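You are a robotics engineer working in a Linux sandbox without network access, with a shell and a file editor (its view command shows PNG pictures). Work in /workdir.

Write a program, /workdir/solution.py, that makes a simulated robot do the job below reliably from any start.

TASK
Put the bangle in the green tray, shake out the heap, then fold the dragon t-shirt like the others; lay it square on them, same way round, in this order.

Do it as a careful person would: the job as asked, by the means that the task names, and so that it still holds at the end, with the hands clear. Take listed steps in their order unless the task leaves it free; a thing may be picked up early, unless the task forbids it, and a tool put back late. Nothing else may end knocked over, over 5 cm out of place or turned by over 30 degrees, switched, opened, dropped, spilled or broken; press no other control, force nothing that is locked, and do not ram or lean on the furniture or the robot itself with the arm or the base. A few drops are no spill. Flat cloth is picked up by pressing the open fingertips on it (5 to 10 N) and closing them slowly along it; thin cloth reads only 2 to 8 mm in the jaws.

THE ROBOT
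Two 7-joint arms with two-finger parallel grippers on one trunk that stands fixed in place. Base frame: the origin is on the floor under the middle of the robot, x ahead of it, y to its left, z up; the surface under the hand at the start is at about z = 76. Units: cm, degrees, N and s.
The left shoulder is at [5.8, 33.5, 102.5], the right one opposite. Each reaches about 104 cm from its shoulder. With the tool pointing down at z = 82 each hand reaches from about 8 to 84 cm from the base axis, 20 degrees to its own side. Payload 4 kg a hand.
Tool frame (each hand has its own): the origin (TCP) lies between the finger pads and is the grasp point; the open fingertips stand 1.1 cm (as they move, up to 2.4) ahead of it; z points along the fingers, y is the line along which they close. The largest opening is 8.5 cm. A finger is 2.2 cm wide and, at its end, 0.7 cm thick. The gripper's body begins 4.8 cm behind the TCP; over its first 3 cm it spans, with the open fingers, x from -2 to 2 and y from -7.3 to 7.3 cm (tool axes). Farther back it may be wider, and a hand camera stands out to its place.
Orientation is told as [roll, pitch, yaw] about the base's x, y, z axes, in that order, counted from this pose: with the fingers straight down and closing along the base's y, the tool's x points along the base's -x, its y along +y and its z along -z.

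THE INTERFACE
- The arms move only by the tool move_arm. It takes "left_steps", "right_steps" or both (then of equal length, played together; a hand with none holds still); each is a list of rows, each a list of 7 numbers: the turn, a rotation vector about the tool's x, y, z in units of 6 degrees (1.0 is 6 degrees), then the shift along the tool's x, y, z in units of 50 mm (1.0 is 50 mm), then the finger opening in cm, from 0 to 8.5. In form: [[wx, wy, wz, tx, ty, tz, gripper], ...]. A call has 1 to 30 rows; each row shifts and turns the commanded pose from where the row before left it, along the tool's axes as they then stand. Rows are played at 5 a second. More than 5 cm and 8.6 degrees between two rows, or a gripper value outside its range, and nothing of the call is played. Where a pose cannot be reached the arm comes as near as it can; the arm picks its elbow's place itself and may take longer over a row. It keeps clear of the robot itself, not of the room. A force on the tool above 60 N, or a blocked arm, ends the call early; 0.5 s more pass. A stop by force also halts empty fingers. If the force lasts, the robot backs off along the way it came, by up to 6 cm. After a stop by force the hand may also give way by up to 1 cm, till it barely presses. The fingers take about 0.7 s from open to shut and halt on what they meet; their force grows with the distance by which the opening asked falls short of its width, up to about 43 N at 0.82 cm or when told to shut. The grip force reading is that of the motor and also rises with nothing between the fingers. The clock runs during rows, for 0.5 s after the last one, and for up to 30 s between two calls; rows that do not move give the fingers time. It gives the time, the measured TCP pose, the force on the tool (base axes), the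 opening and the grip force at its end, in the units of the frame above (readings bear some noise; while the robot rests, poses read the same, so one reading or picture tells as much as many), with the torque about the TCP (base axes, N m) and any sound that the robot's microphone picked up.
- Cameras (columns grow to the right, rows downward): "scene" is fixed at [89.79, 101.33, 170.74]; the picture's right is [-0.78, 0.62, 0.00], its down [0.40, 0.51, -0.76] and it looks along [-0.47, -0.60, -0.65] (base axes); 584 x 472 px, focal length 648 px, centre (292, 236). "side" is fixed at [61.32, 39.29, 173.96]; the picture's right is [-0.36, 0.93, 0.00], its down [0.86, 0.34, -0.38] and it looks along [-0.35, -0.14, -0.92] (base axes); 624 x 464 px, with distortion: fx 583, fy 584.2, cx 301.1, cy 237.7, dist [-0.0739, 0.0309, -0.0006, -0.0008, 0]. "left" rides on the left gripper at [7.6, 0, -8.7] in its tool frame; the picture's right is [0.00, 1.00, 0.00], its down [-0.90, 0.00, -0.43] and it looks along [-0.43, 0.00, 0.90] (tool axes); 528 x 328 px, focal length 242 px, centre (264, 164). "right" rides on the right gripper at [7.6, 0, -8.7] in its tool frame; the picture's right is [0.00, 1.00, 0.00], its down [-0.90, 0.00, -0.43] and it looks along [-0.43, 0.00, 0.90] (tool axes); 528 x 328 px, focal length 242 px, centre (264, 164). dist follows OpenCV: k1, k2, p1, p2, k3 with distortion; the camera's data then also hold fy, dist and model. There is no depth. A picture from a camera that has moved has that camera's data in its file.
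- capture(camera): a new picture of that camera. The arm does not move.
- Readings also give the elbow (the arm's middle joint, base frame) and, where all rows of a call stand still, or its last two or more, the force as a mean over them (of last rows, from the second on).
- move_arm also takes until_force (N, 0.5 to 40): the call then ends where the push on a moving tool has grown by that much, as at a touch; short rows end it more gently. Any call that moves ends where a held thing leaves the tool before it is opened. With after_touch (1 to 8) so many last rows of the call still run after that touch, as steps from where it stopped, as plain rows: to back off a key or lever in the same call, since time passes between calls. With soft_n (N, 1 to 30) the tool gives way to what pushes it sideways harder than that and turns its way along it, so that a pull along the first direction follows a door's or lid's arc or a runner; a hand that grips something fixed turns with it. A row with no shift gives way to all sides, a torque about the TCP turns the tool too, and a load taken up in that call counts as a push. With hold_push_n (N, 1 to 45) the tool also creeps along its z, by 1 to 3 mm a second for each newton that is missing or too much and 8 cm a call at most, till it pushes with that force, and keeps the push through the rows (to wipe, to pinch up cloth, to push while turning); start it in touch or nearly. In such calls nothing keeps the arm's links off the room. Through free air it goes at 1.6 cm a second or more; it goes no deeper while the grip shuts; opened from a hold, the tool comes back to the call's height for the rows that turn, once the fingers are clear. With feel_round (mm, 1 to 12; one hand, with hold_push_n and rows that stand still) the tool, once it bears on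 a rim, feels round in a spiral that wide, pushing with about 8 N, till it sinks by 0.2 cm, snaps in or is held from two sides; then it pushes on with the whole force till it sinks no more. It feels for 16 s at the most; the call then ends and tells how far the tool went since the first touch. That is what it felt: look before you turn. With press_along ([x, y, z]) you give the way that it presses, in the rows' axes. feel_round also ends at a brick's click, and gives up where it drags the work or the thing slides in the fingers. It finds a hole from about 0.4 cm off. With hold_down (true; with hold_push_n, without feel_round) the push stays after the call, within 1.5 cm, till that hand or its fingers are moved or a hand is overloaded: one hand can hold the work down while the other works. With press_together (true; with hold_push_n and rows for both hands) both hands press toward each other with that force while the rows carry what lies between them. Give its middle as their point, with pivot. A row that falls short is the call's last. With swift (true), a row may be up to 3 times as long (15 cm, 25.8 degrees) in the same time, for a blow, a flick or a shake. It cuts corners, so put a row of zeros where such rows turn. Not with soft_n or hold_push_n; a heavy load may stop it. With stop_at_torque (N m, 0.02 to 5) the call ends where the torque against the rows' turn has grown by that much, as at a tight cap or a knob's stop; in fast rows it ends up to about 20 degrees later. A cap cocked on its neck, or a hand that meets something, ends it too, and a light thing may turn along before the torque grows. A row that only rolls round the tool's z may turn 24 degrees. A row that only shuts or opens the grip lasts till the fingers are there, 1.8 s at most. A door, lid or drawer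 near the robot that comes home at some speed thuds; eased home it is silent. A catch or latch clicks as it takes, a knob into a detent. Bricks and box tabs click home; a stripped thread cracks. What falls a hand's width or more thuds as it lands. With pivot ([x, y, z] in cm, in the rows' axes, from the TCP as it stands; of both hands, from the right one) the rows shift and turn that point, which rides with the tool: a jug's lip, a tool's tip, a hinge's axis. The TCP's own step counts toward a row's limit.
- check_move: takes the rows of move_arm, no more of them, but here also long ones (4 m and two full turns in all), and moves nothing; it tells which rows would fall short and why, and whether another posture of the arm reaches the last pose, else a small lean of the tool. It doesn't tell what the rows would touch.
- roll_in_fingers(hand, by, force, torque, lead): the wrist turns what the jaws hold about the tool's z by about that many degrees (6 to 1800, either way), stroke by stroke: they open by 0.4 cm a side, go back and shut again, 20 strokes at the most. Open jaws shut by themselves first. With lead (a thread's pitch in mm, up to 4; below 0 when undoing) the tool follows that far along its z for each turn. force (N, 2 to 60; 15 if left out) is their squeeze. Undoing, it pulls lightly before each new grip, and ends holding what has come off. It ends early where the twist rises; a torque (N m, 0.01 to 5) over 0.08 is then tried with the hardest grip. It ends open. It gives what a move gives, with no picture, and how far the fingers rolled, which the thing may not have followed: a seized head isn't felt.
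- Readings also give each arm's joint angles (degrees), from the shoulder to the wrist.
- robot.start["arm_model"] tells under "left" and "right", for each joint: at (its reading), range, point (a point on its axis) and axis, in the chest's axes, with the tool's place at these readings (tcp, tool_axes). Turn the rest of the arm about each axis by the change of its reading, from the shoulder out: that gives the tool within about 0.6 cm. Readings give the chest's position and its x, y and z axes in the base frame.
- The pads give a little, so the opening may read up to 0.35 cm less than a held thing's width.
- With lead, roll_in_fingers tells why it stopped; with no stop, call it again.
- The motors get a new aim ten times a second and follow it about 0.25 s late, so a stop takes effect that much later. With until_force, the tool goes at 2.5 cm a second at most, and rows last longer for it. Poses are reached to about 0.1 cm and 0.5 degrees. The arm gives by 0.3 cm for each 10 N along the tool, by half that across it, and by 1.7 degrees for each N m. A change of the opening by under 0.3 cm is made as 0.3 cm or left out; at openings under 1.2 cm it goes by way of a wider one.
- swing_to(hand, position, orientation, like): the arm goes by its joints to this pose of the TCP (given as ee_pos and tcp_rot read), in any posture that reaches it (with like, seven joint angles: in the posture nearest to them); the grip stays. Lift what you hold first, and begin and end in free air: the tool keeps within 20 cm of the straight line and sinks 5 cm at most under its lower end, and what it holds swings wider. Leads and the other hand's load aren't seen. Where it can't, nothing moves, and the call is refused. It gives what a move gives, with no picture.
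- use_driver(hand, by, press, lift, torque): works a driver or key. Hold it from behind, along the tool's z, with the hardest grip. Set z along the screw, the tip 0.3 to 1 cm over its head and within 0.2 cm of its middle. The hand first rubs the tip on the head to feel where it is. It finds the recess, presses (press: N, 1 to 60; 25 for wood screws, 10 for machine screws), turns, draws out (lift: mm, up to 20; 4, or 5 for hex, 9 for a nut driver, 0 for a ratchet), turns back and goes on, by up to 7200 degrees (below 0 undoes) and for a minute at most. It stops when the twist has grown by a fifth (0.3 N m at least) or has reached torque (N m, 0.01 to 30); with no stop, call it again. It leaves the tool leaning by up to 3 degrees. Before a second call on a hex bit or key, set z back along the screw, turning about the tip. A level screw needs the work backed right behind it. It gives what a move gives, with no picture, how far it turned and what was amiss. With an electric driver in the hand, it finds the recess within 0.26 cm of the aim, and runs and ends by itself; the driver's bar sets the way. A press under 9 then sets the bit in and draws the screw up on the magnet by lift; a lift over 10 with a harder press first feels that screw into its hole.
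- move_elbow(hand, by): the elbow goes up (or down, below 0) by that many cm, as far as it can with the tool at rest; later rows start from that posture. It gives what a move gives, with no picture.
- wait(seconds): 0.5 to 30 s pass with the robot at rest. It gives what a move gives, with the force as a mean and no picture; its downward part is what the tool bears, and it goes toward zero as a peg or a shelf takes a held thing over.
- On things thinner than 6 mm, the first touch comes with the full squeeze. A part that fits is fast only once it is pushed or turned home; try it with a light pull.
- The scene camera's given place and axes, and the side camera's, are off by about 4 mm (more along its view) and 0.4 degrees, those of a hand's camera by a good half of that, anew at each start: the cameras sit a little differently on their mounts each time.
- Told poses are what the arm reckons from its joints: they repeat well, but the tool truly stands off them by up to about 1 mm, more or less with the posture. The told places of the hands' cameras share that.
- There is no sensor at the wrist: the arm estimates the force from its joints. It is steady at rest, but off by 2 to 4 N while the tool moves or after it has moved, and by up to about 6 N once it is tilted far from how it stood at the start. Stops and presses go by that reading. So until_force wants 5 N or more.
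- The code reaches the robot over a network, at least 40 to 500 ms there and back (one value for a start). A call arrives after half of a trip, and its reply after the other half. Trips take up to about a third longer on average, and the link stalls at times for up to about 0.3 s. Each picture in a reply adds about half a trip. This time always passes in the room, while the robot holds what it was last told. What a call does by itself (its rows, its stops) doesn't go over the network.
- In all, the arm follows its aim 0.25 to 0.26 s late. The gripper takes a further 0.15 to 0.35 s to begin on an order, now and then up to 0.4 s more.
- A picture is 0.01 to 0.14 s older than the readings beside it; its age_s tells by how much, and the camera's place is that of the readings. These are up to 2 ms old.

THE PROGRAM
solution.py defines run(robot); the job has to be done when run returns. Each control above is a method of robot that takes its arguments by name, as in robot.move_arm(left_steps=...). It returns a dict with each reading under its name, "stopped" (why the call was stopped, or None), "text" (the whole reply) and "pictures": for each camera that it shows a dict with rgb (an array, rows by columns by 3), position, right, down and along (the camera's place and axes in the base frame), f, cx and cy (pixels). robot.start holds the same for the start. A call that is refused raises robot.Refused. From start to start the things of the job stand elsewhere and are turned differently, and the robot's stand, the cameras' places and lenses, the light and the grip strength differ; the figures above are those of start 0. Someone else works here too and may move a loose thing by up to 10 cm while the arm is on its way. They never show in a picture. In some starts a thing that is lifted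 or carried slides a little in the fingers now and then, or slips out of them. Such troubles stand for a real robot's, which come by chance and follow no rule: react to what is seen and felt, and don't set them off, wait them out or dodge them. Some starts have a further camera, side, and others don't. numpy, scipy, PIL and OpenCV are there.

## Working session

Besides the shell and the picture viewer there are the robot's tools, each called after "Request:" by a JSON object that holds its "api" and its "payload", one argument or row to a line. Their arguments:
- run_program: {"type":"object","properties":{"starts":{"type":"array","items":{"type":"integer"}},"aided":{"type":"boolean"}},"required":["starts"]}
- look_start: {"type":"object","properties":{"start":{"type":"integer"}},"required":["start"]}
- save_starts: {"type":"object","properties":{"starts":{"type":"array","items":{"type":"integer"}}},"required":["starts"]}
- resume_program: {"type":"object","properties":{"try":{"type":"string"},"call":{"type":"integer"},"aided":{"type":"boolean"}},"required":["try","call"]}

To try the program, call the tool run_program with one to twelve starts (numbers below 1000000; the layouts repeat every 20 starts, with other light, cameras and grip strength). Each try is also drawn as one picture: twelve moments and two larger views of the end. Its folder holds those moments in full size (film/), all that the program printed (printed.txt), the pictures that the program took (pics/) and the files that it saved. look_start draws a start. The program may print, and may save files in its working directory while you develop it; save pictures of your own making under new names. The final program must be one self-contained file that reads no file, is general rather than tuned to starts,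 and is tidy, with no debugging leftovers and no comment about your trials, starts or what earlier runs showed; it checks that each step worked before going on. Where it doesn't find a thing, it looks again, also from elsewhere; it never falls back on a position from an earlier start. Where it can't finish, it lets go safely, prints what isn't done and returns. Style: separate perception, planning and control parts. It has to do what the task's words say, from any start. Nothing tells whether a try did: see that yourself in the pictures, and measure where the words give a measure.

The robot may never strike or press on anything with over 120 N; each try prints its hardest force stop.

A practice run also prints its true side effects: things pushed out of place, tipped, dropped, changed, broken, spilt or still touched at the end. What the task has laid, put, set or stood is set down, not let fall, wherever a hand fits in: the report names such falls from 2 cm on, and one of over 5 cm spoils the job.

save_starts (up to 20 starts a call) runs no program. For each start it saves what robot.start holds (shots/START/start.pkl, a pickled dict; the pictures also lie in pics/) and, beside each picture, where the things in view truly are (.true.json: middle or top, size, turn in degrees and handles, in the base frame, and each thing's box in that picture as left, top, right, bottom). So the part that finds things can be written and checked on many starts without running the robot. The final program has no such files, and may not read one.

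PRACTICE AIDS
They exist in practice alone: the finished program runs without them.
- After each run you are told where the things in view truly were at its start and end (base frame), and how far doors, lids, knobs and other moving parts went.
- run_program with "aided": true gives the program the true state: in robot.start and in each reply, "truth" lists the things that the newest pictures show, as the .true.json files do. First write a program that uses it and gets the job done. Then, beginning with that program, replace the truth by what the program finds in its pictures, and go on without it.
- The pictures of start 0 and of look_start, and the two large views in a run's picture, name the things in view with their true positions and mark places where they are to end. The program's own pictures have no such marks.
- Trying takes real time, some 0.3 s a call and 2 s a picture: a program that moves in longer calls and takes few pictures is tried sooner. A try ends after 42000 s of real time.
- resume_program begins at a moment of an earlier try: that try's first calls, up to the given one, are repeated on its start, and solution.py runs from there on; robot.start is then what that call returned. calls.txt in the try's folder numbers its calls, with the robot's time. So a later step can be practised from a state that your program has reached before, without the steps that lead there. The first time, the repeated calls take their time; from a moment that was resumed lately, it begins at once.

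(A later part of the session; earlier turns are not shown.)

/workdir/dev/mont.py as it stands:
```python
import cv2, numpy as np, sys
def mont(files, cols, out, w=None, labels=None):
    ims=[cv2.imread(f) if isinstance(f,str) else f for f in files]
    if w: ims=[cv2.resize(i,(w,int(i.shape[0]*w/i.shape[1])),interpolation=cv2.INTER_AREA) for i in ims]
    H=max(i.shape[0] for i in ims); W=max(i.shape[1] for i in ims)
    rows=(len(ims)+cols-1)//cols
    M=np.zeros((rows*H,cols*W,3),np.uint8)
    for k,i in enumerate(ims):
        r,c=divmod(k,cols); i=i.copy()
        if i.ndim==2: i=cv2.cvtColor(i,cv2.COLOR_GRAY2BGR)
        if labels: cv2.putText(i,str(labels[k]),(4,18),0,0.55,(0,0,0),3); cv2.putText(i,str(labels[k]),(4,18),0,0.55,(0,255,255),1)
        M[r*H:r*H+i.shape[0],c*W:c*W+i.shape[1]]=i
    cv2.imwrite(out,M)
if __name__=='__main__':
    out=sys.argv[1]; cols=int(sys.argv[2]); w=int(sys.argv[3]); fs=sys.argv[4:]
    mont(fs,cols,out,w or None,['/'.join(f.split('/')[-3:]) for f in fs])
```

Request:
{"api": "run_program", "payload": {
  "starts": [0,1,2,3,5,6,7,10,11,14,16,19],
  "aided": true
}}

```text
start 0: the program ran to its end; ended at 155 s after 79 calls; force stops 0; side effects: laptop was pushed out of place; picture: runs/004_start0/film.png
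truly, at the start (base frame, cm): bangle middle [41.4, 37.2, 77.1], turned -179.0 degrees; bangle tray top [36.5, 56.5, 76.5], turned -107.0 degrees; dragon t-shirt middle [46.4, 10.1, 80.3], its own corners (two of the hem, then the upper outer ends) [[52.7, 19.8, 76.2], [47.8, 15.6, 76.1], [35.2, 17.0, 77.1], [44.2, 17.5, 76.1]], the middle of its top edge [40.4, 5.3, 78.3], 13% lying open; green tray middle [36.5, 56.5, 77.2], turned -107.0 degrees
truly, at the end (base frame, cm): bangle middle [36.5, 56.4, 77.6], turned -179.0 degrees; bangle tray top [36.5, 56.5, 76.5], turned -107.0 degrees; dragon t-shirt middle [89.7, 1.9, 77.4], its own corners (two of the hem, then the upper outer ends) [[63.3, 12.8, 76.2], [95.7, 40.4, 76.4], [73.2, 5.2, 76.1], [92.8, -22.8, 79.5]], the middle of its top edge [92.4, -24.8, 77.8], 46% lying open
truly, parts that move: laptop lid turns from 0 (shut) to 125 (open) degrees: 110.1 at the start, 110.1 to 110.1 on the way, 110.1 at the end; lint roller's sticky roll turns from 0 (shut) to 360 (open) degrees: 0 at the start, 0 to 0 on the way, 0 at the end
Qpf
pinch p False [0.49]
pinch p False [0.72]
holding 1 3 [39.  3. 44. 68.]

start 1: the program ran to its end; ended at 148 s after 86 calls; force stops 0; side effects: none; picture: runs/004_start1/film.png
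truly, at the start (base frame, cm): bangle middle [39.7, 31.4, 77.1], turned -147.0 degrees; bangle tray top [42.3, 47.5, 76.5], turned -78.0 degrees; dragon t-shirt middle [44.7, -1.3, 80.3], its own corners (two of the hem, then the upper outer ends) [[51.8, -10.5, 76.2], [49.4, -4.5, 76.1], [54.8, 7.0, 77.1], [52.4, -1.7, 76.1]], the middle of its top edge [42.1, 5.9, 78.3], 13% lying open; green tray middle [42.3, 47.5, 77.2], turned -78.0 degrees
truly, at the end (base frame, cm): bangle middle [42.4, 47.5, 77.6], turned -149.0 degrees; bangle tray top [42.3, 47.5, 76.5], turned -78.0 degrees; dragon t-shirt middle [42.6, 0.5, 77.1], its own corners (two of the hem, then the upper outer ends) [[48.7, 18.2, 76.4], [32.2, 38.0, 76.5], [71.2, 5.5, 77.7], [30.1, -20.7, 78.4]], the middle of its top edge [51.6, -25.4, 76.2], 56% lying open
Qhb
pinch h False [0.41]
pinch h False [0.77]
holding 1 3 [29.  2. 50. 65.]

start 2: the program ran to its end; ended at 165 s after 79 calls; force stops 0; side effects: none; picture: runs/004_start2/film.png
truly, at the start (base frame, cm): bangle middle [48.6, 28.5, 77.1], turned 141.0 degrees; bangle tray top [52.2, 44.7, 76.5], turned -118.0 degrees; dragon t-shirt middle [53.8, 0.7, 80.3], its own corners (two of the hem, then the upper outer ends) [[43.0, -3.5, 76.2], [49.4, -2.9, 76.1], [58.9, -11.4, 77.1], [51.2, -6.6, 76.1]], the middle of its top edge [61.5, 1.1, 78.3], 13% lying open; green tray middle [52.2, 44.7, 77.2], turned -118.0 degrees
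truly, at the end (base frame, cm): bangle middle [52.3, 44.6, 77.6], turned 142.0 degrees; bangle tray top [52.2, 44.7, 76.5], turned -118.0 degrees; dragon t-shirt middle [47.6, 4.0, 76.7], its own corners (two of the hem, then the upper outer ends) [[67.7, 37.9, 77.7], [33.0, 38.3, 78.0], [30.5, -12.5, 73.6], [77.4, -16.6, 77.1]], the middle of its top edge [41.6, -24.6, 76.2], 72% lying open
Qpb
pinch p False [0.48]
pinch p False [0.48]
holding 1 3 [37.  3. 47. 67.]

start 3: the program ran to its end; ended at 159 s after 86 calls; force stops 0; side effects: none; picture: runs/004_start3/film.png
truly, at the start (base frame, cm): bangle middle [41.0, 24.8, 77.1], turned -82.0 degrees; bangle tray top [47.1, 46.7, 76.5], turned -56.0 degrees; dragon t-shirt middle [48.7, 0.5, 80.3], its own corners (two of the hem, then the upper outer ends) [[38.7, -5.2, 76.2], [44.9, -3.7, 76.1], [55.5, -10.7, 77.1], [47.2, -7.1, 76.1]], the middle of its top edge [56.3, 2.1, 78.3], 13% lying open; green tray middle [47.1, 46.7, 77.2], turned -56.0 degrees
truly, at the end (base frame, cm): bangle middle [47.0, 46.6, 77.6], turned -82.0 degrees; bangle tray top [47.1, 46.7, 76.5], turned -56.0 degrees; dragon t-shirt middle [82.6, 8.0, 76.8], its own corners (two of the hem, then the upper outer ends) [[73.0, 20.9, 77.1], [92.3, 42.2, 77.3], [53.9, 22.7, 76.1], [92.8, -20.2, 77.2]], the middle of its top edge [66.2, -12.7, 76.2], 62% lying open
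truly, parts that move: lint roller's sticky roll turns from 0 (shut) to 360 (open) degrees: 0 at the start, 0 to 0 on the way, 0 at the end
Qhf
pinch h False [0.65]
pinch h False [0.6]
holding 1 3 [27.  3. 45. 62.]

start 5: the program ran to its end; ended at 153 s after 79 calls; force stops 1, the hardest at 70 N; side effects: none; picture: runs/004_start5/film.png
truly, at the start (base frame, cm): bangle middle [43.1, 33.0, 77.1], turned -71.0 degrees; bangle tray top [39.9, 52.0, 76.5], turned -75.0 degrees; dragon t-shirt middle [48.8, 5.5, 80.3], its own corners (two of the hem, then the upper outer ends) [[38.5, 0.1, 76.2], [44.8, 1.4, 76.1], [55.2, -5.9, 77.1], [47.0, -2.0, 76.1]], the middle of its top edge [56.3, 6.9, 78.3], 13% lying open; green tray middle [39.9, 52.0, 77.2], turned -75.0 degrees
truly, at the end (base frame, cm): bangle middle [39.9, 52.2, 77.6], turned -75.0 degrees; bangle tray top [39.9, 52.0, 76.5], turned -75.0 degrees; dragon t-shirt middle [40.3, -4.7, 78.5], its own corners (two of the hem, then the upper outer ends) [[64.7, 10.3, 76.2], [41.0, 32.1, 76.8], [55.1, -3.6, 76.1], [34.6, -24.3, 80.0]], the middle of its top edge [35.3, -22.1, 83.2], 37% lying open
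Qhb
pinch h False [0.44]
pinch h False [0.87]
holding 1 3 [44.  1. 50. 74.]

start 6: the program ran to its end; ended at 133 s after 69 calls; force stops 0; side effects: none; picture: runs/004_start6/film.png
truly, at the start (base frame, cm): bangle middle [43.0, 24.1, 77.1], turned -15.0 degrees; bangle tray top [34.7, 47.1, 76.5], turned -113.0 degrees; dragon t-shirt middle [44.6, -0.1, 80.1], its own corners (two of the hem, then the upper outer ends) [[43.5, 14.1, 76.2], [46.3, 0.5, 76.1], [34.3, 4.9, 76.3], [49.2, 9.3, 76.1]], the middle of its top edge [49.1, -13.4, 76.9], 13% lying open; green tray middle [34.7, 47.1, 77.2], turned -113.0 degrees
truly, at the end (base frame, cm): bangle middle [34.8, 47.2, 77.6], turned -14.0 degrees; bangle tray top [34.7, 47.1, 76.5], turned -113.0 degrees; dragon t-shirt middle [90.5, 13.8, 77.7], its own corners (two of the hem, then the upper outer ends) [[96.7, -12.6, 76.4], [93.6, 26.3, 81.4], [71.7, 32.3, 76.9], [93.5, -5.2, 80.5]], the middle of its top edge [96.8, 27.4, 78.0], 29% lying open
truly, parts that move: laptop lid turns from 0 (shut) to 125 (open) degrees: 110.1 at the start, 110.1 to 110.1 on the way, 110.1 at the end
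Ppf
pinch p False [0.59]
pinch p False [0.92]

start 7: the program ran to its end; ended at 148 s after 79 calls; force stops 0; side effects: none; picture: runs/004_start7/film.png
truly, at the start (base frame, cm): bangle middle [53.5, 35.2, 77.1], turned 133.0 degrees; bangle tray top [55.8, 50.3, 76.5], turned -114.0 degrees; dragon t-shirt middle [60.1, 8.6, 80.3], its own corners (two of the hem, then the upper outer ends) [[69.6, 2.0, 76.2], [65.6, 7.0, 76.1], [67.3, 19.6, 77.1], [67.6, 10.6, 76.1]], the middle of its top edge [55.4, 14.7, 78.3], 13% lying open; green tray middle [55.8, 50.3, 77.2], turned -114.0 degrees
truly, at the end (base frame, cm): dragon t-shirt middle [61.2, 43.3, 78.7], its own corners (two of the hem, then the upper outer ends) [[58.6, 45.9, 80.4], [91.7, 44.1, 79.5], [50.6, 36.9, 80.8], [66.0, 50.3, 76.6]], the middle of its top edge [40.9, 41.5, 76.2], 28% lying open; folded orange t-shirt middle [54.7, -35.0, 78.9], turned 2.0 degrees
truly, parts that move: laptop lid turns from 0 (shut) to 125 (open) degrees: 110.1 at the start, 110.1 to 110.1 on the way, 110.1 at the end; lint roller's sticky roll turns from 0 (shut) to 360 (open) degrees: 0 at the start, 0 to 0 on the way, 0 at the end
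Qpf
pinch p False [0.41]
pinch p False [6.01]
holding 1 3 [42.  3. 48. 72.]

start 10: the program ran to its end; ended at 135 s after 69 calls; force stops 0; side effects: none; picture: runs/004_start10/film.png
truly, at the start (base frame, cm): bangle middle [40.0, 30.9, 77.1], turned -105.0 degrees; bangle tray top [30.8, 49.7, 76.5], turned -85.0 degrees; dragon t-shirt middle [45.3, 5.1, 80.1], its own corners (two of the hem, then the upper outer ends) [[47.9, -8.9, 76.2], [43.8, 4.3, 76.1], [56.2, 1.2, 76.3], [41.7, -4.7, 76.1]], the middle of its top edge [39.6, 17.9, 76.9], 13% lying open; green tray middle [30.8, 49.7, 77.2], turned -85.0 degrees
truly, at the end (base frame, cm): bangle middle [30.9, 49.7, 77.6], turned -104.0 degrees; bangle tray top [30.8, 49.7, 76.5], turned -85.0 degrees; dragon t-shirt middle [39.4, 17.6, 78.1], its own corners (two of the hem, then the upper outer ends) [[33.4, -9.8, 76.7], [37.5, 25.9, 77.1], [60.2, 34.5, 76.2], [37.7, 0.0, 76.1]], the middle of its top edge [32.6, 29.0, 77.0], 22% lying open
truly, parts that move: laptop lid turns from 0 (shut) to 125 (open) degrees: 110.1 at the start, 110.1 to 110.1 on the way, 110.1 at the end
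Phb
pinch h False [0.65]
pinch h False [0.8]

start 11: the program ran to its end; ended at 160 s after 79 calls; force stops 0; side effects: laptop was pushed out of place; picture: runs/004_start11/film.png
truly, at the start (base frame, cm): bangle middle [42.7, 30.5, 77.1], turned 54.0 degrees; bangle tray top [39.7, 57.3, 76.5], turned -76.0 degrees; dragon t-shirt middle [44.6, 5.0, 80.1], its own corners (two of the hem, then the upper outer ends) [[49.5, 18.4, 76.2], [46.4, 4.9, 76.1], [37.3, 13.9, 76.3], [52.7, 11.7, 76.1]], the middle of its top edge [43.2, -8.8, 76.9], 13% lying open; green tray middle [39.7, 57.3, 77.2], turned -76.0 degrees
truly, at the end (base frame, cm): bangle middle [39.8, 57.4, 77.6], turned 55.0 degrees; bangle tray top [39.7, 57.3, 76.5], turned -76.0 degrees; dragon t-shirt middle [81.3, 11.5, 76.7], its own corners (two of the hem, then the upper outer ends) [[67.5, 4.4, 77.6], [91.1, -22.5, 79.2], [51.9, -2.3, 76.1], [93.2, 38.8, 78.6]], the middle of its top edge [64.1, 32.9, 76.2], 64% lying open
truly, parts that move: laptop lid turns from 0 (shut) to 125 (open) degrees: 110.1 at the start, 109.3 to 110.1 on the way, 109.3 at the end; lint roller's sticky roll turns from 0 (shut) to 360 (open) degrees: 0 at the start, 0 to 0 on the way, 0 at the end
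Qhf
pinch h False [0.72]
pinch h False [0.52]
holding 3 1 [45. 67. 61.  3.]

start 14: the program ran to its end; ended at 138 s after 69 calls; force stops 0; side effects: dragon tee on the floor; picture: runs/004_start14/film.png
truly, at the start (base frame, cm): bangle middle [58.0, 29.4, 77.1], turned -168.0 degrees; bangle tray top [55.2, 55.8, 76.5], turned -91.0 degrees; dragon t-shirt middle [60.2, 5.3, 80.1], its own corners (two of the hem, then the upper outer ends) [[70.3, -4.7, 76.2], [59.4, 3.7, 76.1], [71.3, 8.3, 76.3], [62.9, -4.8, 76.1]], the middle of its top edge [48.2, 12.4, 76.9], 13% lying open; green tray middle [55.2, 55.8, 77.2], turned -91.0 degrees
truly, at the end (base frame, cm): bangle middle [55.3, 55.8, 77.6], turned -169.0 degrees; bangle tray top [55.2, 55.8, 76.5], turned -91.0 degrees; folded orange t-shirt middle [54.8, -40.3, 78.9], turned 1.0 degrees
Ppb
pinch p False [0.65]
pinch p False [0.79]

start 16: the program ran to its end; ended at 176 s after 79 calls; force stops 0; side effects: none; picture: runs/004_start16/film.png
truly, at the start (base frame, cm): bangle middle [37.0, 31.1, 77.1], turned 31.0 degrees; bangle tray top [37.0, 46.6, 76.5], turned -91.0 degrees; dragon t-shirt middle [44.9, -0.4, 80.1], its own corners (two of the hem, then the upper outer ends) [[32.3, 6.3, 76.2], [45.2, 1.4, 76.1], [35.1, -6.4, 76.3], [39.4, 8.5, 76.1]], the middle of its top edge [58.5, -3.7, 76.9], 13% lying open; green tray middle [37.0, 46.6, 77.2], turned -91.0 degrees
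truly, at the end (base frame, cm): bangle middle [37.2, 48.1, 77.6], turned 24.0 degrees; bangle tray top [37.3, 48.5, 76.5], turned -98.0 degrees; dragon t-shirt middle [45.2, 16.0, 76.9], its own corners (two of the hem, then the upper outer ends) [[59.0, 8.2, 76.1], [31.8, -24.4, 77.3], [76.3, 6.5, 76.3], [28.5, 37.9, 77.5]], the middle of its top edge [57.3, 39.5, 76.2], 58% lying open
truly, parts that move: laptop lid turns from 0 (shut) to 125 (open) degrees: 110.1 at the start, 110.1 to 110.1 on the way, 110.1 at the end
Qpb
pinch p False [0.7]
pinch p False [0.43]
holding 3 1 [41. 62. 55.  3.]

start 19: the program ran to its end; ended at 128 s after 69 calls; force stops 0; side effects: laptop was pushed out of place; picture: runs/004_start19/film.png
truly, at the start (base frame, cm): bangle middle [34.6, 47.9, 77.1], turned -143.0 degrees; bangle tray top [33.0, 63.5, 76.5], turned -110.0 degrees; dragon t-shirt middle [45.0, 15.4, 80.1], its own corners (two of the hem, then the upper outer ends) [[59.1, 13.3, 76.2], [45.2, 13.6, 76.1], [52.2, 24.4, 76.3], [53.1, 8.8, 76.1]], the middle of its top edge [31.1, 14.0, 76.9], 13% lying open; green tray middle [33.0, 63.5, 77.2], turned -110.0 degrees; folded orange t-shirt middle [39.3, -31.3, 78.9], turned 0.0 degrees; folded green t-shirt middle [39.7, -30.4, 76.9], turned -1.0 degrees
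truly, at the end (base frame, cm): bangle middle [32.9, 63.6, 77.6], turned -144.0 degrees; bangle tray top [33.0, 63.5, 76.5], turned -110.0 degrees; dragon t-shirt middle [89.8, 14.9, 77.7], its own corners (two of the hem, then the upper outer ends) [[97.5, -12.0, 76.9], [94.1, 27.7, 83.8], [77.8, 31.2, 76.1], [101.1, -2.2, 76.9]], the middle of its top edge [95.8, 26.4, 79.2], 29% lying open
truly, parts that move: laptop lid turns from 0 (shut) to 125 (open) degrees: 110.1 at the start, 110.1 to 110.1 on the way, 110.1 at the end
Phf
pinch h False [0.53]
pinch h False [0.73]
```

```bash
cd /workdir; python3 dev/mont.py tmp/a.png 3 0 runs/004_start*/c*left_diag.png runs/004_start6/c*left_hem.png; for d in runs/004*; do echo $d; tail -3 $d/log.txt | cut -c1-22 | grep -v cap| tr '\n' ' '; done;  sed -n '/touch cal/,$p' runs/004_start2/log.txt | sed 's/ q\[[^]]*\]//g; s/, /,/g' | cut -c1-200
```

```text
runs/004_start0
[ 2808] t=151.8 wait l [ 2811] t=154.5 wait l runs/004_start1
[ 2669] t=145.2 wait l [ 2672] t=147.7 wait l runs/004_start10
[ 2576] t=131.8 wait l [ 2579] t=134.5 wait l runs/004_start11
[ 2848] t=157.4 wait l [ 2850] t=160.1 wait l runs/004_start14
[ 2674] t=135.3 wait l [ 2703] t=138.1 wait l runs/004_start16
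[ 3090] t=172.7 wait l [ 3093] t=175.4 wait l runs/004_start19
[ 2513] t=125.8 wait l [ 2515] t=128.4 wait l runs/004_start2
[ 2816] t=161.8 wait l [ 2819] t=164.7 wait l runs/004_start3
[ 2741] t=156.6 wait l [ 2744] t=159.2 wait l runs/004_start5
[ 2745] t=150.4 wait l [ 2747] t=153.0 wait l runs/004_start6
[ 2460] t=130.6 wait l [ 2463] t=133.3 wait l runs/004_start7
[ 2563] t=145.8 wait l [ 2566] t=148.4 wait l touch calibration
[   64] t=26.0  l: [70.1,45.0,79.9] F[0.6,1.9,-0.1] g8.53 r: [59.7,-32.9,129.3] F[1.3,0.5,-0.7] g8.53 
[   74] t=31.2  l: [70.0,45.0,77.1] F[-0.1,-1.1,2.1] g8.53 r: [59.7,-32.9,129.3] F[1.4,0.5,-1.1] g8.53 stopped in row 22 (left hand): the force on the tool changed by as much as was asked; the command
[   76] t=32.3  l: [70.0,45.0,79.9] F[0.4,0.4,0.1] g8.47 r: [59.7,-32.9,129.3] F[1.3,0.5,-1.2] g8.53 
[   79] t=33.8  l: [70.0,45.0,80.1] F[-0.6,2.1,-1.9] g5.98 r: [59.7,-32.9,129.3] F[1.3,0.5,-1.2] g8.53 
[   87] t=38.2  l: [70.0,45.0,77.9] F[0.3,0.5,1.6] g5.98 r: [59.7,-32.9,129.3] F[1.3,0.5,-1.2] g8.53 stopped in row 18 (left hand): the force on the tool changed by as much as was asked; the commanded
[   90] t=39.2  l: [70.0,45.0,79.9] F[-0.1,0.9,0.5] g5.98 r: [59.7,-32.9,129.3] F[1.4,0.4,-1.1] g8.53 
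[   93] t=40.8  l: [70.0,45.0,80.1] F[-2.0,-0.2,-0.2] g4.01 r: [59.7,-32.9,129.3] F[1.4,0.4,-1.1] g8.53 
[  103] t=44.7  l: [70.0,45.0,78.3] F[-2.1,0.6,3.0] g4.01 r: [59.7,-32.9,129.3] F[1.4,0.4,-1.2] g8.53 stopped in row 15 (left hand): the force on the tool changed by as much as was asked; the commande
[  106] t=45.8  l: [70.0,45.0,80.0] F[1.1,0.2,-0.6] g4.01 r: [59.7,-32.9,129.3] F[1.3,0.5,-1.0] g8.53 
[  110] t=47.4  l: [70.1,44.9,80.0] F[-0.3,0.6,-0.5] g1.5 r: [59.7,-32.9,129.3] F[1.3,0.4,-1.0] g8.53 
[  119] t=51.0  l: [70.0,45.0,78.4] F[-0.5,0.6,2.1] g1.5 r: [59.7,-32.9,129.3] F[1.3,0.5,-1.1] g8.53 stopped in row 14 (left hand): the force on the tool changed by as much as was asked; the commanded
[  122] t=52.1  l: [70.0,45.0,80.0] F[0.9,1.3,0.0] g1.5 r: [59.7,-32.9,129.3] F[1.4,0.3,-1.2] g8.53 
[  130] t=56.1  l: [58.9,18.6,134.0] F[0.5,1.3,2.2] g1.5 r: [57.4,-37.4,123.6] F[0.7,0.3,-0.1] g8.53 
   cap 6 left heap ([[43.0,-3.5,76.2],[49.4,-2.9,76.1],[58.9,-11.4,77.1],[51.2,-6.6,76.1]],[61.5,1.1,78.3],0.13)
   cap 7 scene heap ([[43.0,-3.5,76.2],[49.4,-2.9,76.1],[58.9,-11.4,77.1],[51.2,-6.6,76.1]],[61.5,1.1,78.3],0.13)
   cap 8 side heap ([[43.0,-3.5,76.2],[49.4,-2.9,76.1],[58.9,-11.4,77.1],[51.2,-6.6,76.1]],[61.5,1.1,78.3],0.13)
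[  146] t=61.0  l: [54.2,54.9,120.0] F[0.0,1.4,0.4] g1.5 r: [53.8,0.7,96.2] F[0.3,0.3,-0.1] g8.53 
[  229] t=63.2  l: [54.2,54.8,120.0] F[0.0,1.1,1.9] g1.5 r: [53.7,0.8,86.4] F[0.3,0.8,-0.7] g8.53 
[  413] t=66.3  l: [54.2,54.9,120.0] F[0.0,1.2,1.8] g1.5 r: [53.7,0.8,86.4] F[0.5,0.8,-0.3] g0.65 
   cap 9 right top ([[43.0,-3.5,76.1],[49.4,-2.9,76.1],[58.9,-11.4,77.0],[51.3,-6.6,76.1]],[61.8,1.1,78.4],0.13)
[  668] t=71.5  l: [53.9,52.1,118.0] F[0.6,1.5,2.2] g8.53 r: [56.2,15.8,173.9] F[-0.7,2.9,-0.1] g0.61 
[  869] t=76.2  l: [53.9,52.1,118.0] F[0.2,1.7,-0.1] g8.53 r: [56.1,15.8,173.9] F[1.2,2.4,-1.0] g0.61 
[  929] t=78.4  l: [53.9,52.1,118.0] F[3.4,0.0,2.9] g8.53 r: [56.2,15.9,173.9] F[1.3,2.2,-1.6] g0.61 
   cap 10 left hang ([[57.8,15.0,127.8],[61.8,24.4,124.9],[64.1,27.4,144.0],[62.0,14.0,152.2]],[59.1,21.0,170.2],0.08)
   cap 11 scene hang ([[57.8,15.0,127.8],[61.7,24.3,124.9],[64.1,27.4,144.0],[62.0,13.9,152.2]],[59.1,21.0,170.2],0.08)
[ 1079] t=84.1  l: [53.9,52.1,117.9] F[1.1,2.1,4.8] g8.53 r: [56.2,-11.9,108.9] F[0.4,0.8,-1.2] g0.61 
   cap 12 left tail ([[50.1,12.3,76.9],[61.7,15.2,78.2],[62.2,7.4,79.2],[46.2,-12.3,86.9]],[59.0,-8.7,96.8],0.16)
   cap 13 scene tail ([[50.1,12.3,76.9],[61.7,15.2,78.2],[62.2,7.4,79.2],[46.2,-12.2,86.9]],[59.0,-8.7,96.8],0.16)
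   cap 14 side tail ([[50.1,12.3,76.9],[61.7,15.2,78.2],[62.2,7.4,79.2],[46.1,-12.4,86.9]],[59.0,-8.7,96.8],0.16)
[ 1287] t=88.0  l: [61.7,12.6,89.8] F[1.1,1.1,3.7] g5.98 r: [56.1,-11.9,108.9] F[0.6,0.9,-1.4] g0.61 
   cap 15 left above ([[50.1,12.3,76.9],[61.7,15.2,78.2],[62.2,7.4,79.2],[46.1,-12.2,86.9]],[58.9,-8.7,96.8],0.16)
[ 1379] t=90.0  l: [61.8,13.0,78.5] F[0.9,1.6,0.1] g5.98 r: [56.1,-11.8,108.9] F[0.6,0.2,-1.7] g0.61 
[ 1496] t=93.8  l: [61.8,12.5,78.6] F[-1.4,0.5,9.7] g0.48 r: [56.1,-11.8,108.9] F[0.4,0.3,-1.9] g0.61 
   cap 16 left shut ([[50.5,12.3,76.5],[60.9,14.0,78.2],[62.9,6.8,79.1],[46.0,-12.4,86.9]],[58.9,-8.9,96.7],0.15)
[ 1596] t=97.5  l: [58.0,24.2,119.3] F[-0.3,1.3,0.2] g0.44 r: [58.0,-12.1,118.1] F[-0.2,1.5,-2.2] g0.61 
[ 1652] t=99.5  l: [58.0,24.2,119.3] F[-0.9,2.2,-0.1] g0.44 r: [58.1,-12.1,118.1] F[0.0,1.3,-1.4] g8.47 
[ 1800] t=102.7  l: [65.8,4.2,174.1] F[5.3,1.3,2.9] g0.44 r: [53.9,-36.0,118.0] F[-0.1,1.6,-1.5] g8.47 
[ 2040] t=109.4  l: [65.7,4.2,174.2] F[5.1,2.7,2.1] g0.44 r: [54.0,-36.0,118.0] F[-0.4,0.7,-1.3] g8.47 
[ 2105] t=111.7  l: [65.7,4.2,174.2] F[5.3,4.0,3.8] g0.44 r: [54.0,-36.0,118.1] F[-0.2,1.9,-0.3] g8.47 
   cap 17 right hang ([[67.6,10.3,138.3],[67.2,2.5,172.4],[62.3,-1.5,127.9],[61.7,5.2,107.4]],[69.8,-1.2,112.7],0.08)
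   cap 18 scene hang ([[67.6,10.4,138.2],[67.2,2.5,172.4],[62.3,-1.5,127.9],[61.7,5.2,107.3]],[69.7,-1.2,112.7],0.08)
[ 2217] t=117.3  l: [60.2,33.2,124.4] F[2.6,-0.7,-0.3] g0.44 r: [54.0,-36.0,118.0] F[-0.2,2.1,-0.4] g8.47 
   cap 19 right tail ([[53.1,32.7,83.7],[58.2,32.3,122.5],[57.1,18.1,76.6],[62.2,7.9,76.1]],[65.2,1.4,76.7],0.19)
   cap 20 scene tail ([[53.4,31.2,83.9],[58.2,32.3,122.6],[57.1,18.1,76.6],[62.2,7.9,76.1]],[65.2,1.4,76.7],0.19)
   cap 21 side tail ([[53.2,32.2,83.8],[58.2,32.3,122.6],[57.1,18.1,76.6],[62.2,7.9,76.1]],[65.2,1.4,76.7],0.19)
[ 2293] t=121.9  l: [60.3,33.2,124.5] F[2.9,1.6,-0.9] g0.44 r: [61.6,10.5,90.2] F[0.1,1.1,-0.6] g5.98 
   cap 22 right above ([[53.3,31.8,83.8],[58.2,32.3,122.5],[57.1,18.1,76.6],[62.2,7.9,76.1]],[65.2,1.4,76.7],0.19)
[ 2327] t=123.8  l: [60.2,33.2,124.5] F[2.0,1.6,-1.4] g0.44 r: [62.0,10.3,78.9] F[0.7,-0.3,6.2] g6.15 
[ 2476] t=129.7  l: [60.2,33.2,124.5] F[1.4,0.4,-1.2] g0.44 r: [61.7,10.7,79.2] F[-4.4,-1.7,19.1] g0.48 
   cap 23 right shut ([[53.0,31.9,83.9],[58.2,32.3,122.6],[56.4,16.9,77.2],[61.5,8.1,76.1]],[63.8,1.6,76.8],0.18)
holding 1 3 [36.60022678  2.89630799 46.79259129 67.04764425]
[ 2556] t=134.0  l: [60.2,37.6,150.2] F[2.8,-5.5,0.7] g0.44 r: [60.8,-21.1,149.0] F[1.2,7.2,-1.3] g0.51 
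[ 2637] t=139.2  l: [60.2,37.5,150.1] F[1.1,-5.4,0.9] g0.44 r: [60.8,-21.1,149.0] F[1.5,7.9,-0.9] g0.51 
[ 2659] t=140.8  l: [60.2,37.8,150.3] F[0.9,-4.2,0.2] g0.48 r: [60.7,-21.3,149.0] F[1.6,8.6,-1.4] g0.51 stopped in row 4 (left hand): the force on the tool changed by as much as was asked; the command
dist 58.07000000000001
   cap 24 scene diagair ([[67.3,35.4,111.2],[59.9,36.9,147.6],[61.3,-17.1,145.6],[69.9,-12.0,105.3]],[59.9,-21.0,134.5],0.15)
   cap 25 side diagair ([[67.1,35.4,111.2],[59.9,36.9,147.6],[61.3,-17.1,145.6],[69.7,-12.1,105.3]],[59.8,-20.9,134.5],0.15)
   cap 26 left diagair ([[67.1,35.4,111.2],[59.9,36.9,147.6],[61.3,-17.1,145.6],[69.8,-12.1,105.3]],[59.9,-20.9,134.5],0.15)
[ 2758] t=148.2  l: [33.0,36.9,80.4] F[0.4,-6.4,1.9] g0.44 r: [33.2,-21.3,80.7] F[0.4,5.2,-0.9] g0.44 
[ 2791] t=151.1  l: [33.0,37.0,80.4] F[0.9,-0.2,0.3] g5.03 r: [33.2,-21.3,80.7] F[0.9,0.7,-1.1] g5.0 
[ 2804] t=152.7  l: [32.8,37.1,95.2] F[0.4,0.8,0.7] g8.53 r: [32.9,-21.5,95.6] F[-0.3,-0.4,0.1] g8.47 
[ 2809] t=156.5  l: [58.8,18.8,134.0] F[0.0,1.6,0.5] g8.53 r: [57.6,-37.4,123.4] F[0.3,0.9,-0.7] g8.47 
   cap 27 left diag ([[67.7,37.9,77.7],[33.0,38.3,78.0],[30.5,-12.5,73.6],[77.4,-16.6,77.1]],[41.6,-24.6,76.2],0.72)
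   cap 28 scene diag ([[67.7,37.9,77.7],[33.0,38.3,78.0],[30.5,-12.5,73.6],[77.4,-16.6,77.1]],[41.6,-24.6,76.2],0.72)
   cap 29 side diag ([[67.7,37.9,77.7],[33.0,38.3,78.0],[30.5,-12.5,73.6],[77.4,-16.6,77.1]],[41.6,-24.6,76.2],0.72)
[ 2816] t=161.8 wait l: [58.8,18.8,134.0] F[-0.9,1.0,2.6] g8.53 r: [57.6,-37.4,123.4] F[0.1,0.7,-0.5] g8.47 
[ 2819] t=164.7 wait l: [58.8,18.8,134.0] F[-0.9,1.0,2.6] g8.53 r: [57.6,-37.4,123.4] F[0.2,0.7,-0.5] g8.47 
```

View /workdir/tmp/a.png

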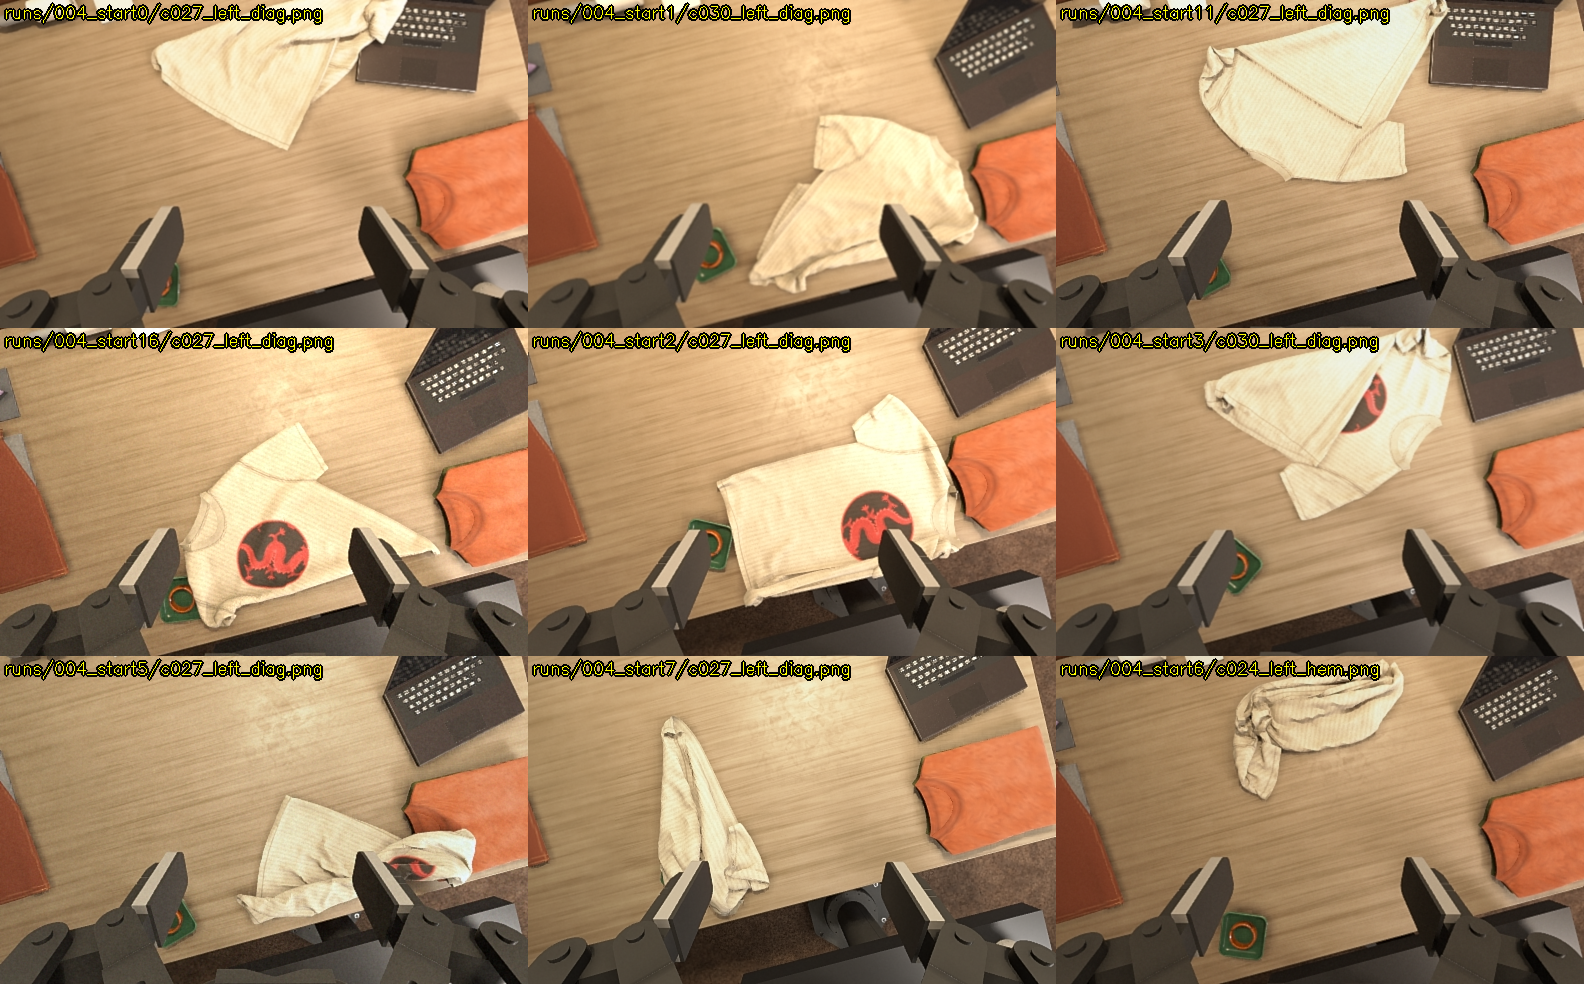

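```bash
cd /workdir; cat > dev/ortho.py <<'E'
import cv2,numpy as np,json,glob,sys
sys.path.insert(0,'/workdir/dev'); from mont import mont
def load(run,tag,cam=None):
    M=json.load(open(f'{run}/meta.json')); out=[]
    for n,m in M.items():
        if m['tag']==tag and (cam is None or m['cam'] in cam):
            p={k:np.array(v) if isinstance(v,list) else v for k,v in m['pic'].items()}
            p['rgb']=cv2.imread(f"{run}/c{int(n):03d}_{m['cam']}_{tag}.png")[...,::-1].copy(); p['meta']=m; out.append(p)
    return out
def proj(p,X):
    d=np.asarray(X,float)-p['position']; z=d@p['along']; x=d@p['right']/z; y=d@p['down']/z
    if 'dist' in p:
        k1,k2,p1,p2,k3=p['dist']; r=x*x+y*y; s=1+k1*r+k2*r*r
        x,y=x*s+2*p1*x*y+p2*(r+2*x*x),y*s+p1*(r+2*y*y)+2*p2*x*y
    return np.stack([p['cx']+p['f']*x,p['cy']+p.get('fy',p['f'])*y],-1)
def ortho(p,x0=20,x1=105,y0=-40,y1=60,s=8,z=76.3):
    X,Y=np.meshgrid(x1-np.arange((x1-x0)*s)/s,y1-np.arange((y1-y0)*s)/s,indexing='ij')
    uv=proj(p,np.stack([X,Y,X*0+z],-1)).astype(np.float32)
    im=cv2.remap(p['rgb'][...,::-1],uv[...,0],uv[...,1],cv2.INTER_CUBIC)
    for x in range(x0,x1,10):
        for y in range(y0,y1,10): cv2.circle(im,((y1-y)*s,(x1-x)*s),1,(255,0,0),-1)
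    for t in p['meta'].get('truth') or []:
        if 'own_corners' in t:
            for k,c in enumerate(t['own_corners']+[t['neck']]):
                q=(int((y1-c[1])*s),int((x1-c[0])*s)); cv2.circle(im,q,3,(0,160,0),-1); cv2.putText(im,str(k),q,0,.6,(200,0,0),2)
    return im
E
python3 - <<'E'
import sys; sys.path.insert(0,'dev')
from ortho import *
mont([ortho(load(f'runs/004_start{s}','diag','left')[0]) for s in (2,3,11,16)],2,'tmp/a.png')
ims=[]
for s in (0,2,7,11):
    r=f'runs/004_start{s}'
    for t in('hang','tail'): ims+=[p['rgb'][...,::-1] for p in load(r,t,'leftright')]
mont(ims,4,'tmp/b.png',440)
E
```

```text
(no output)
```

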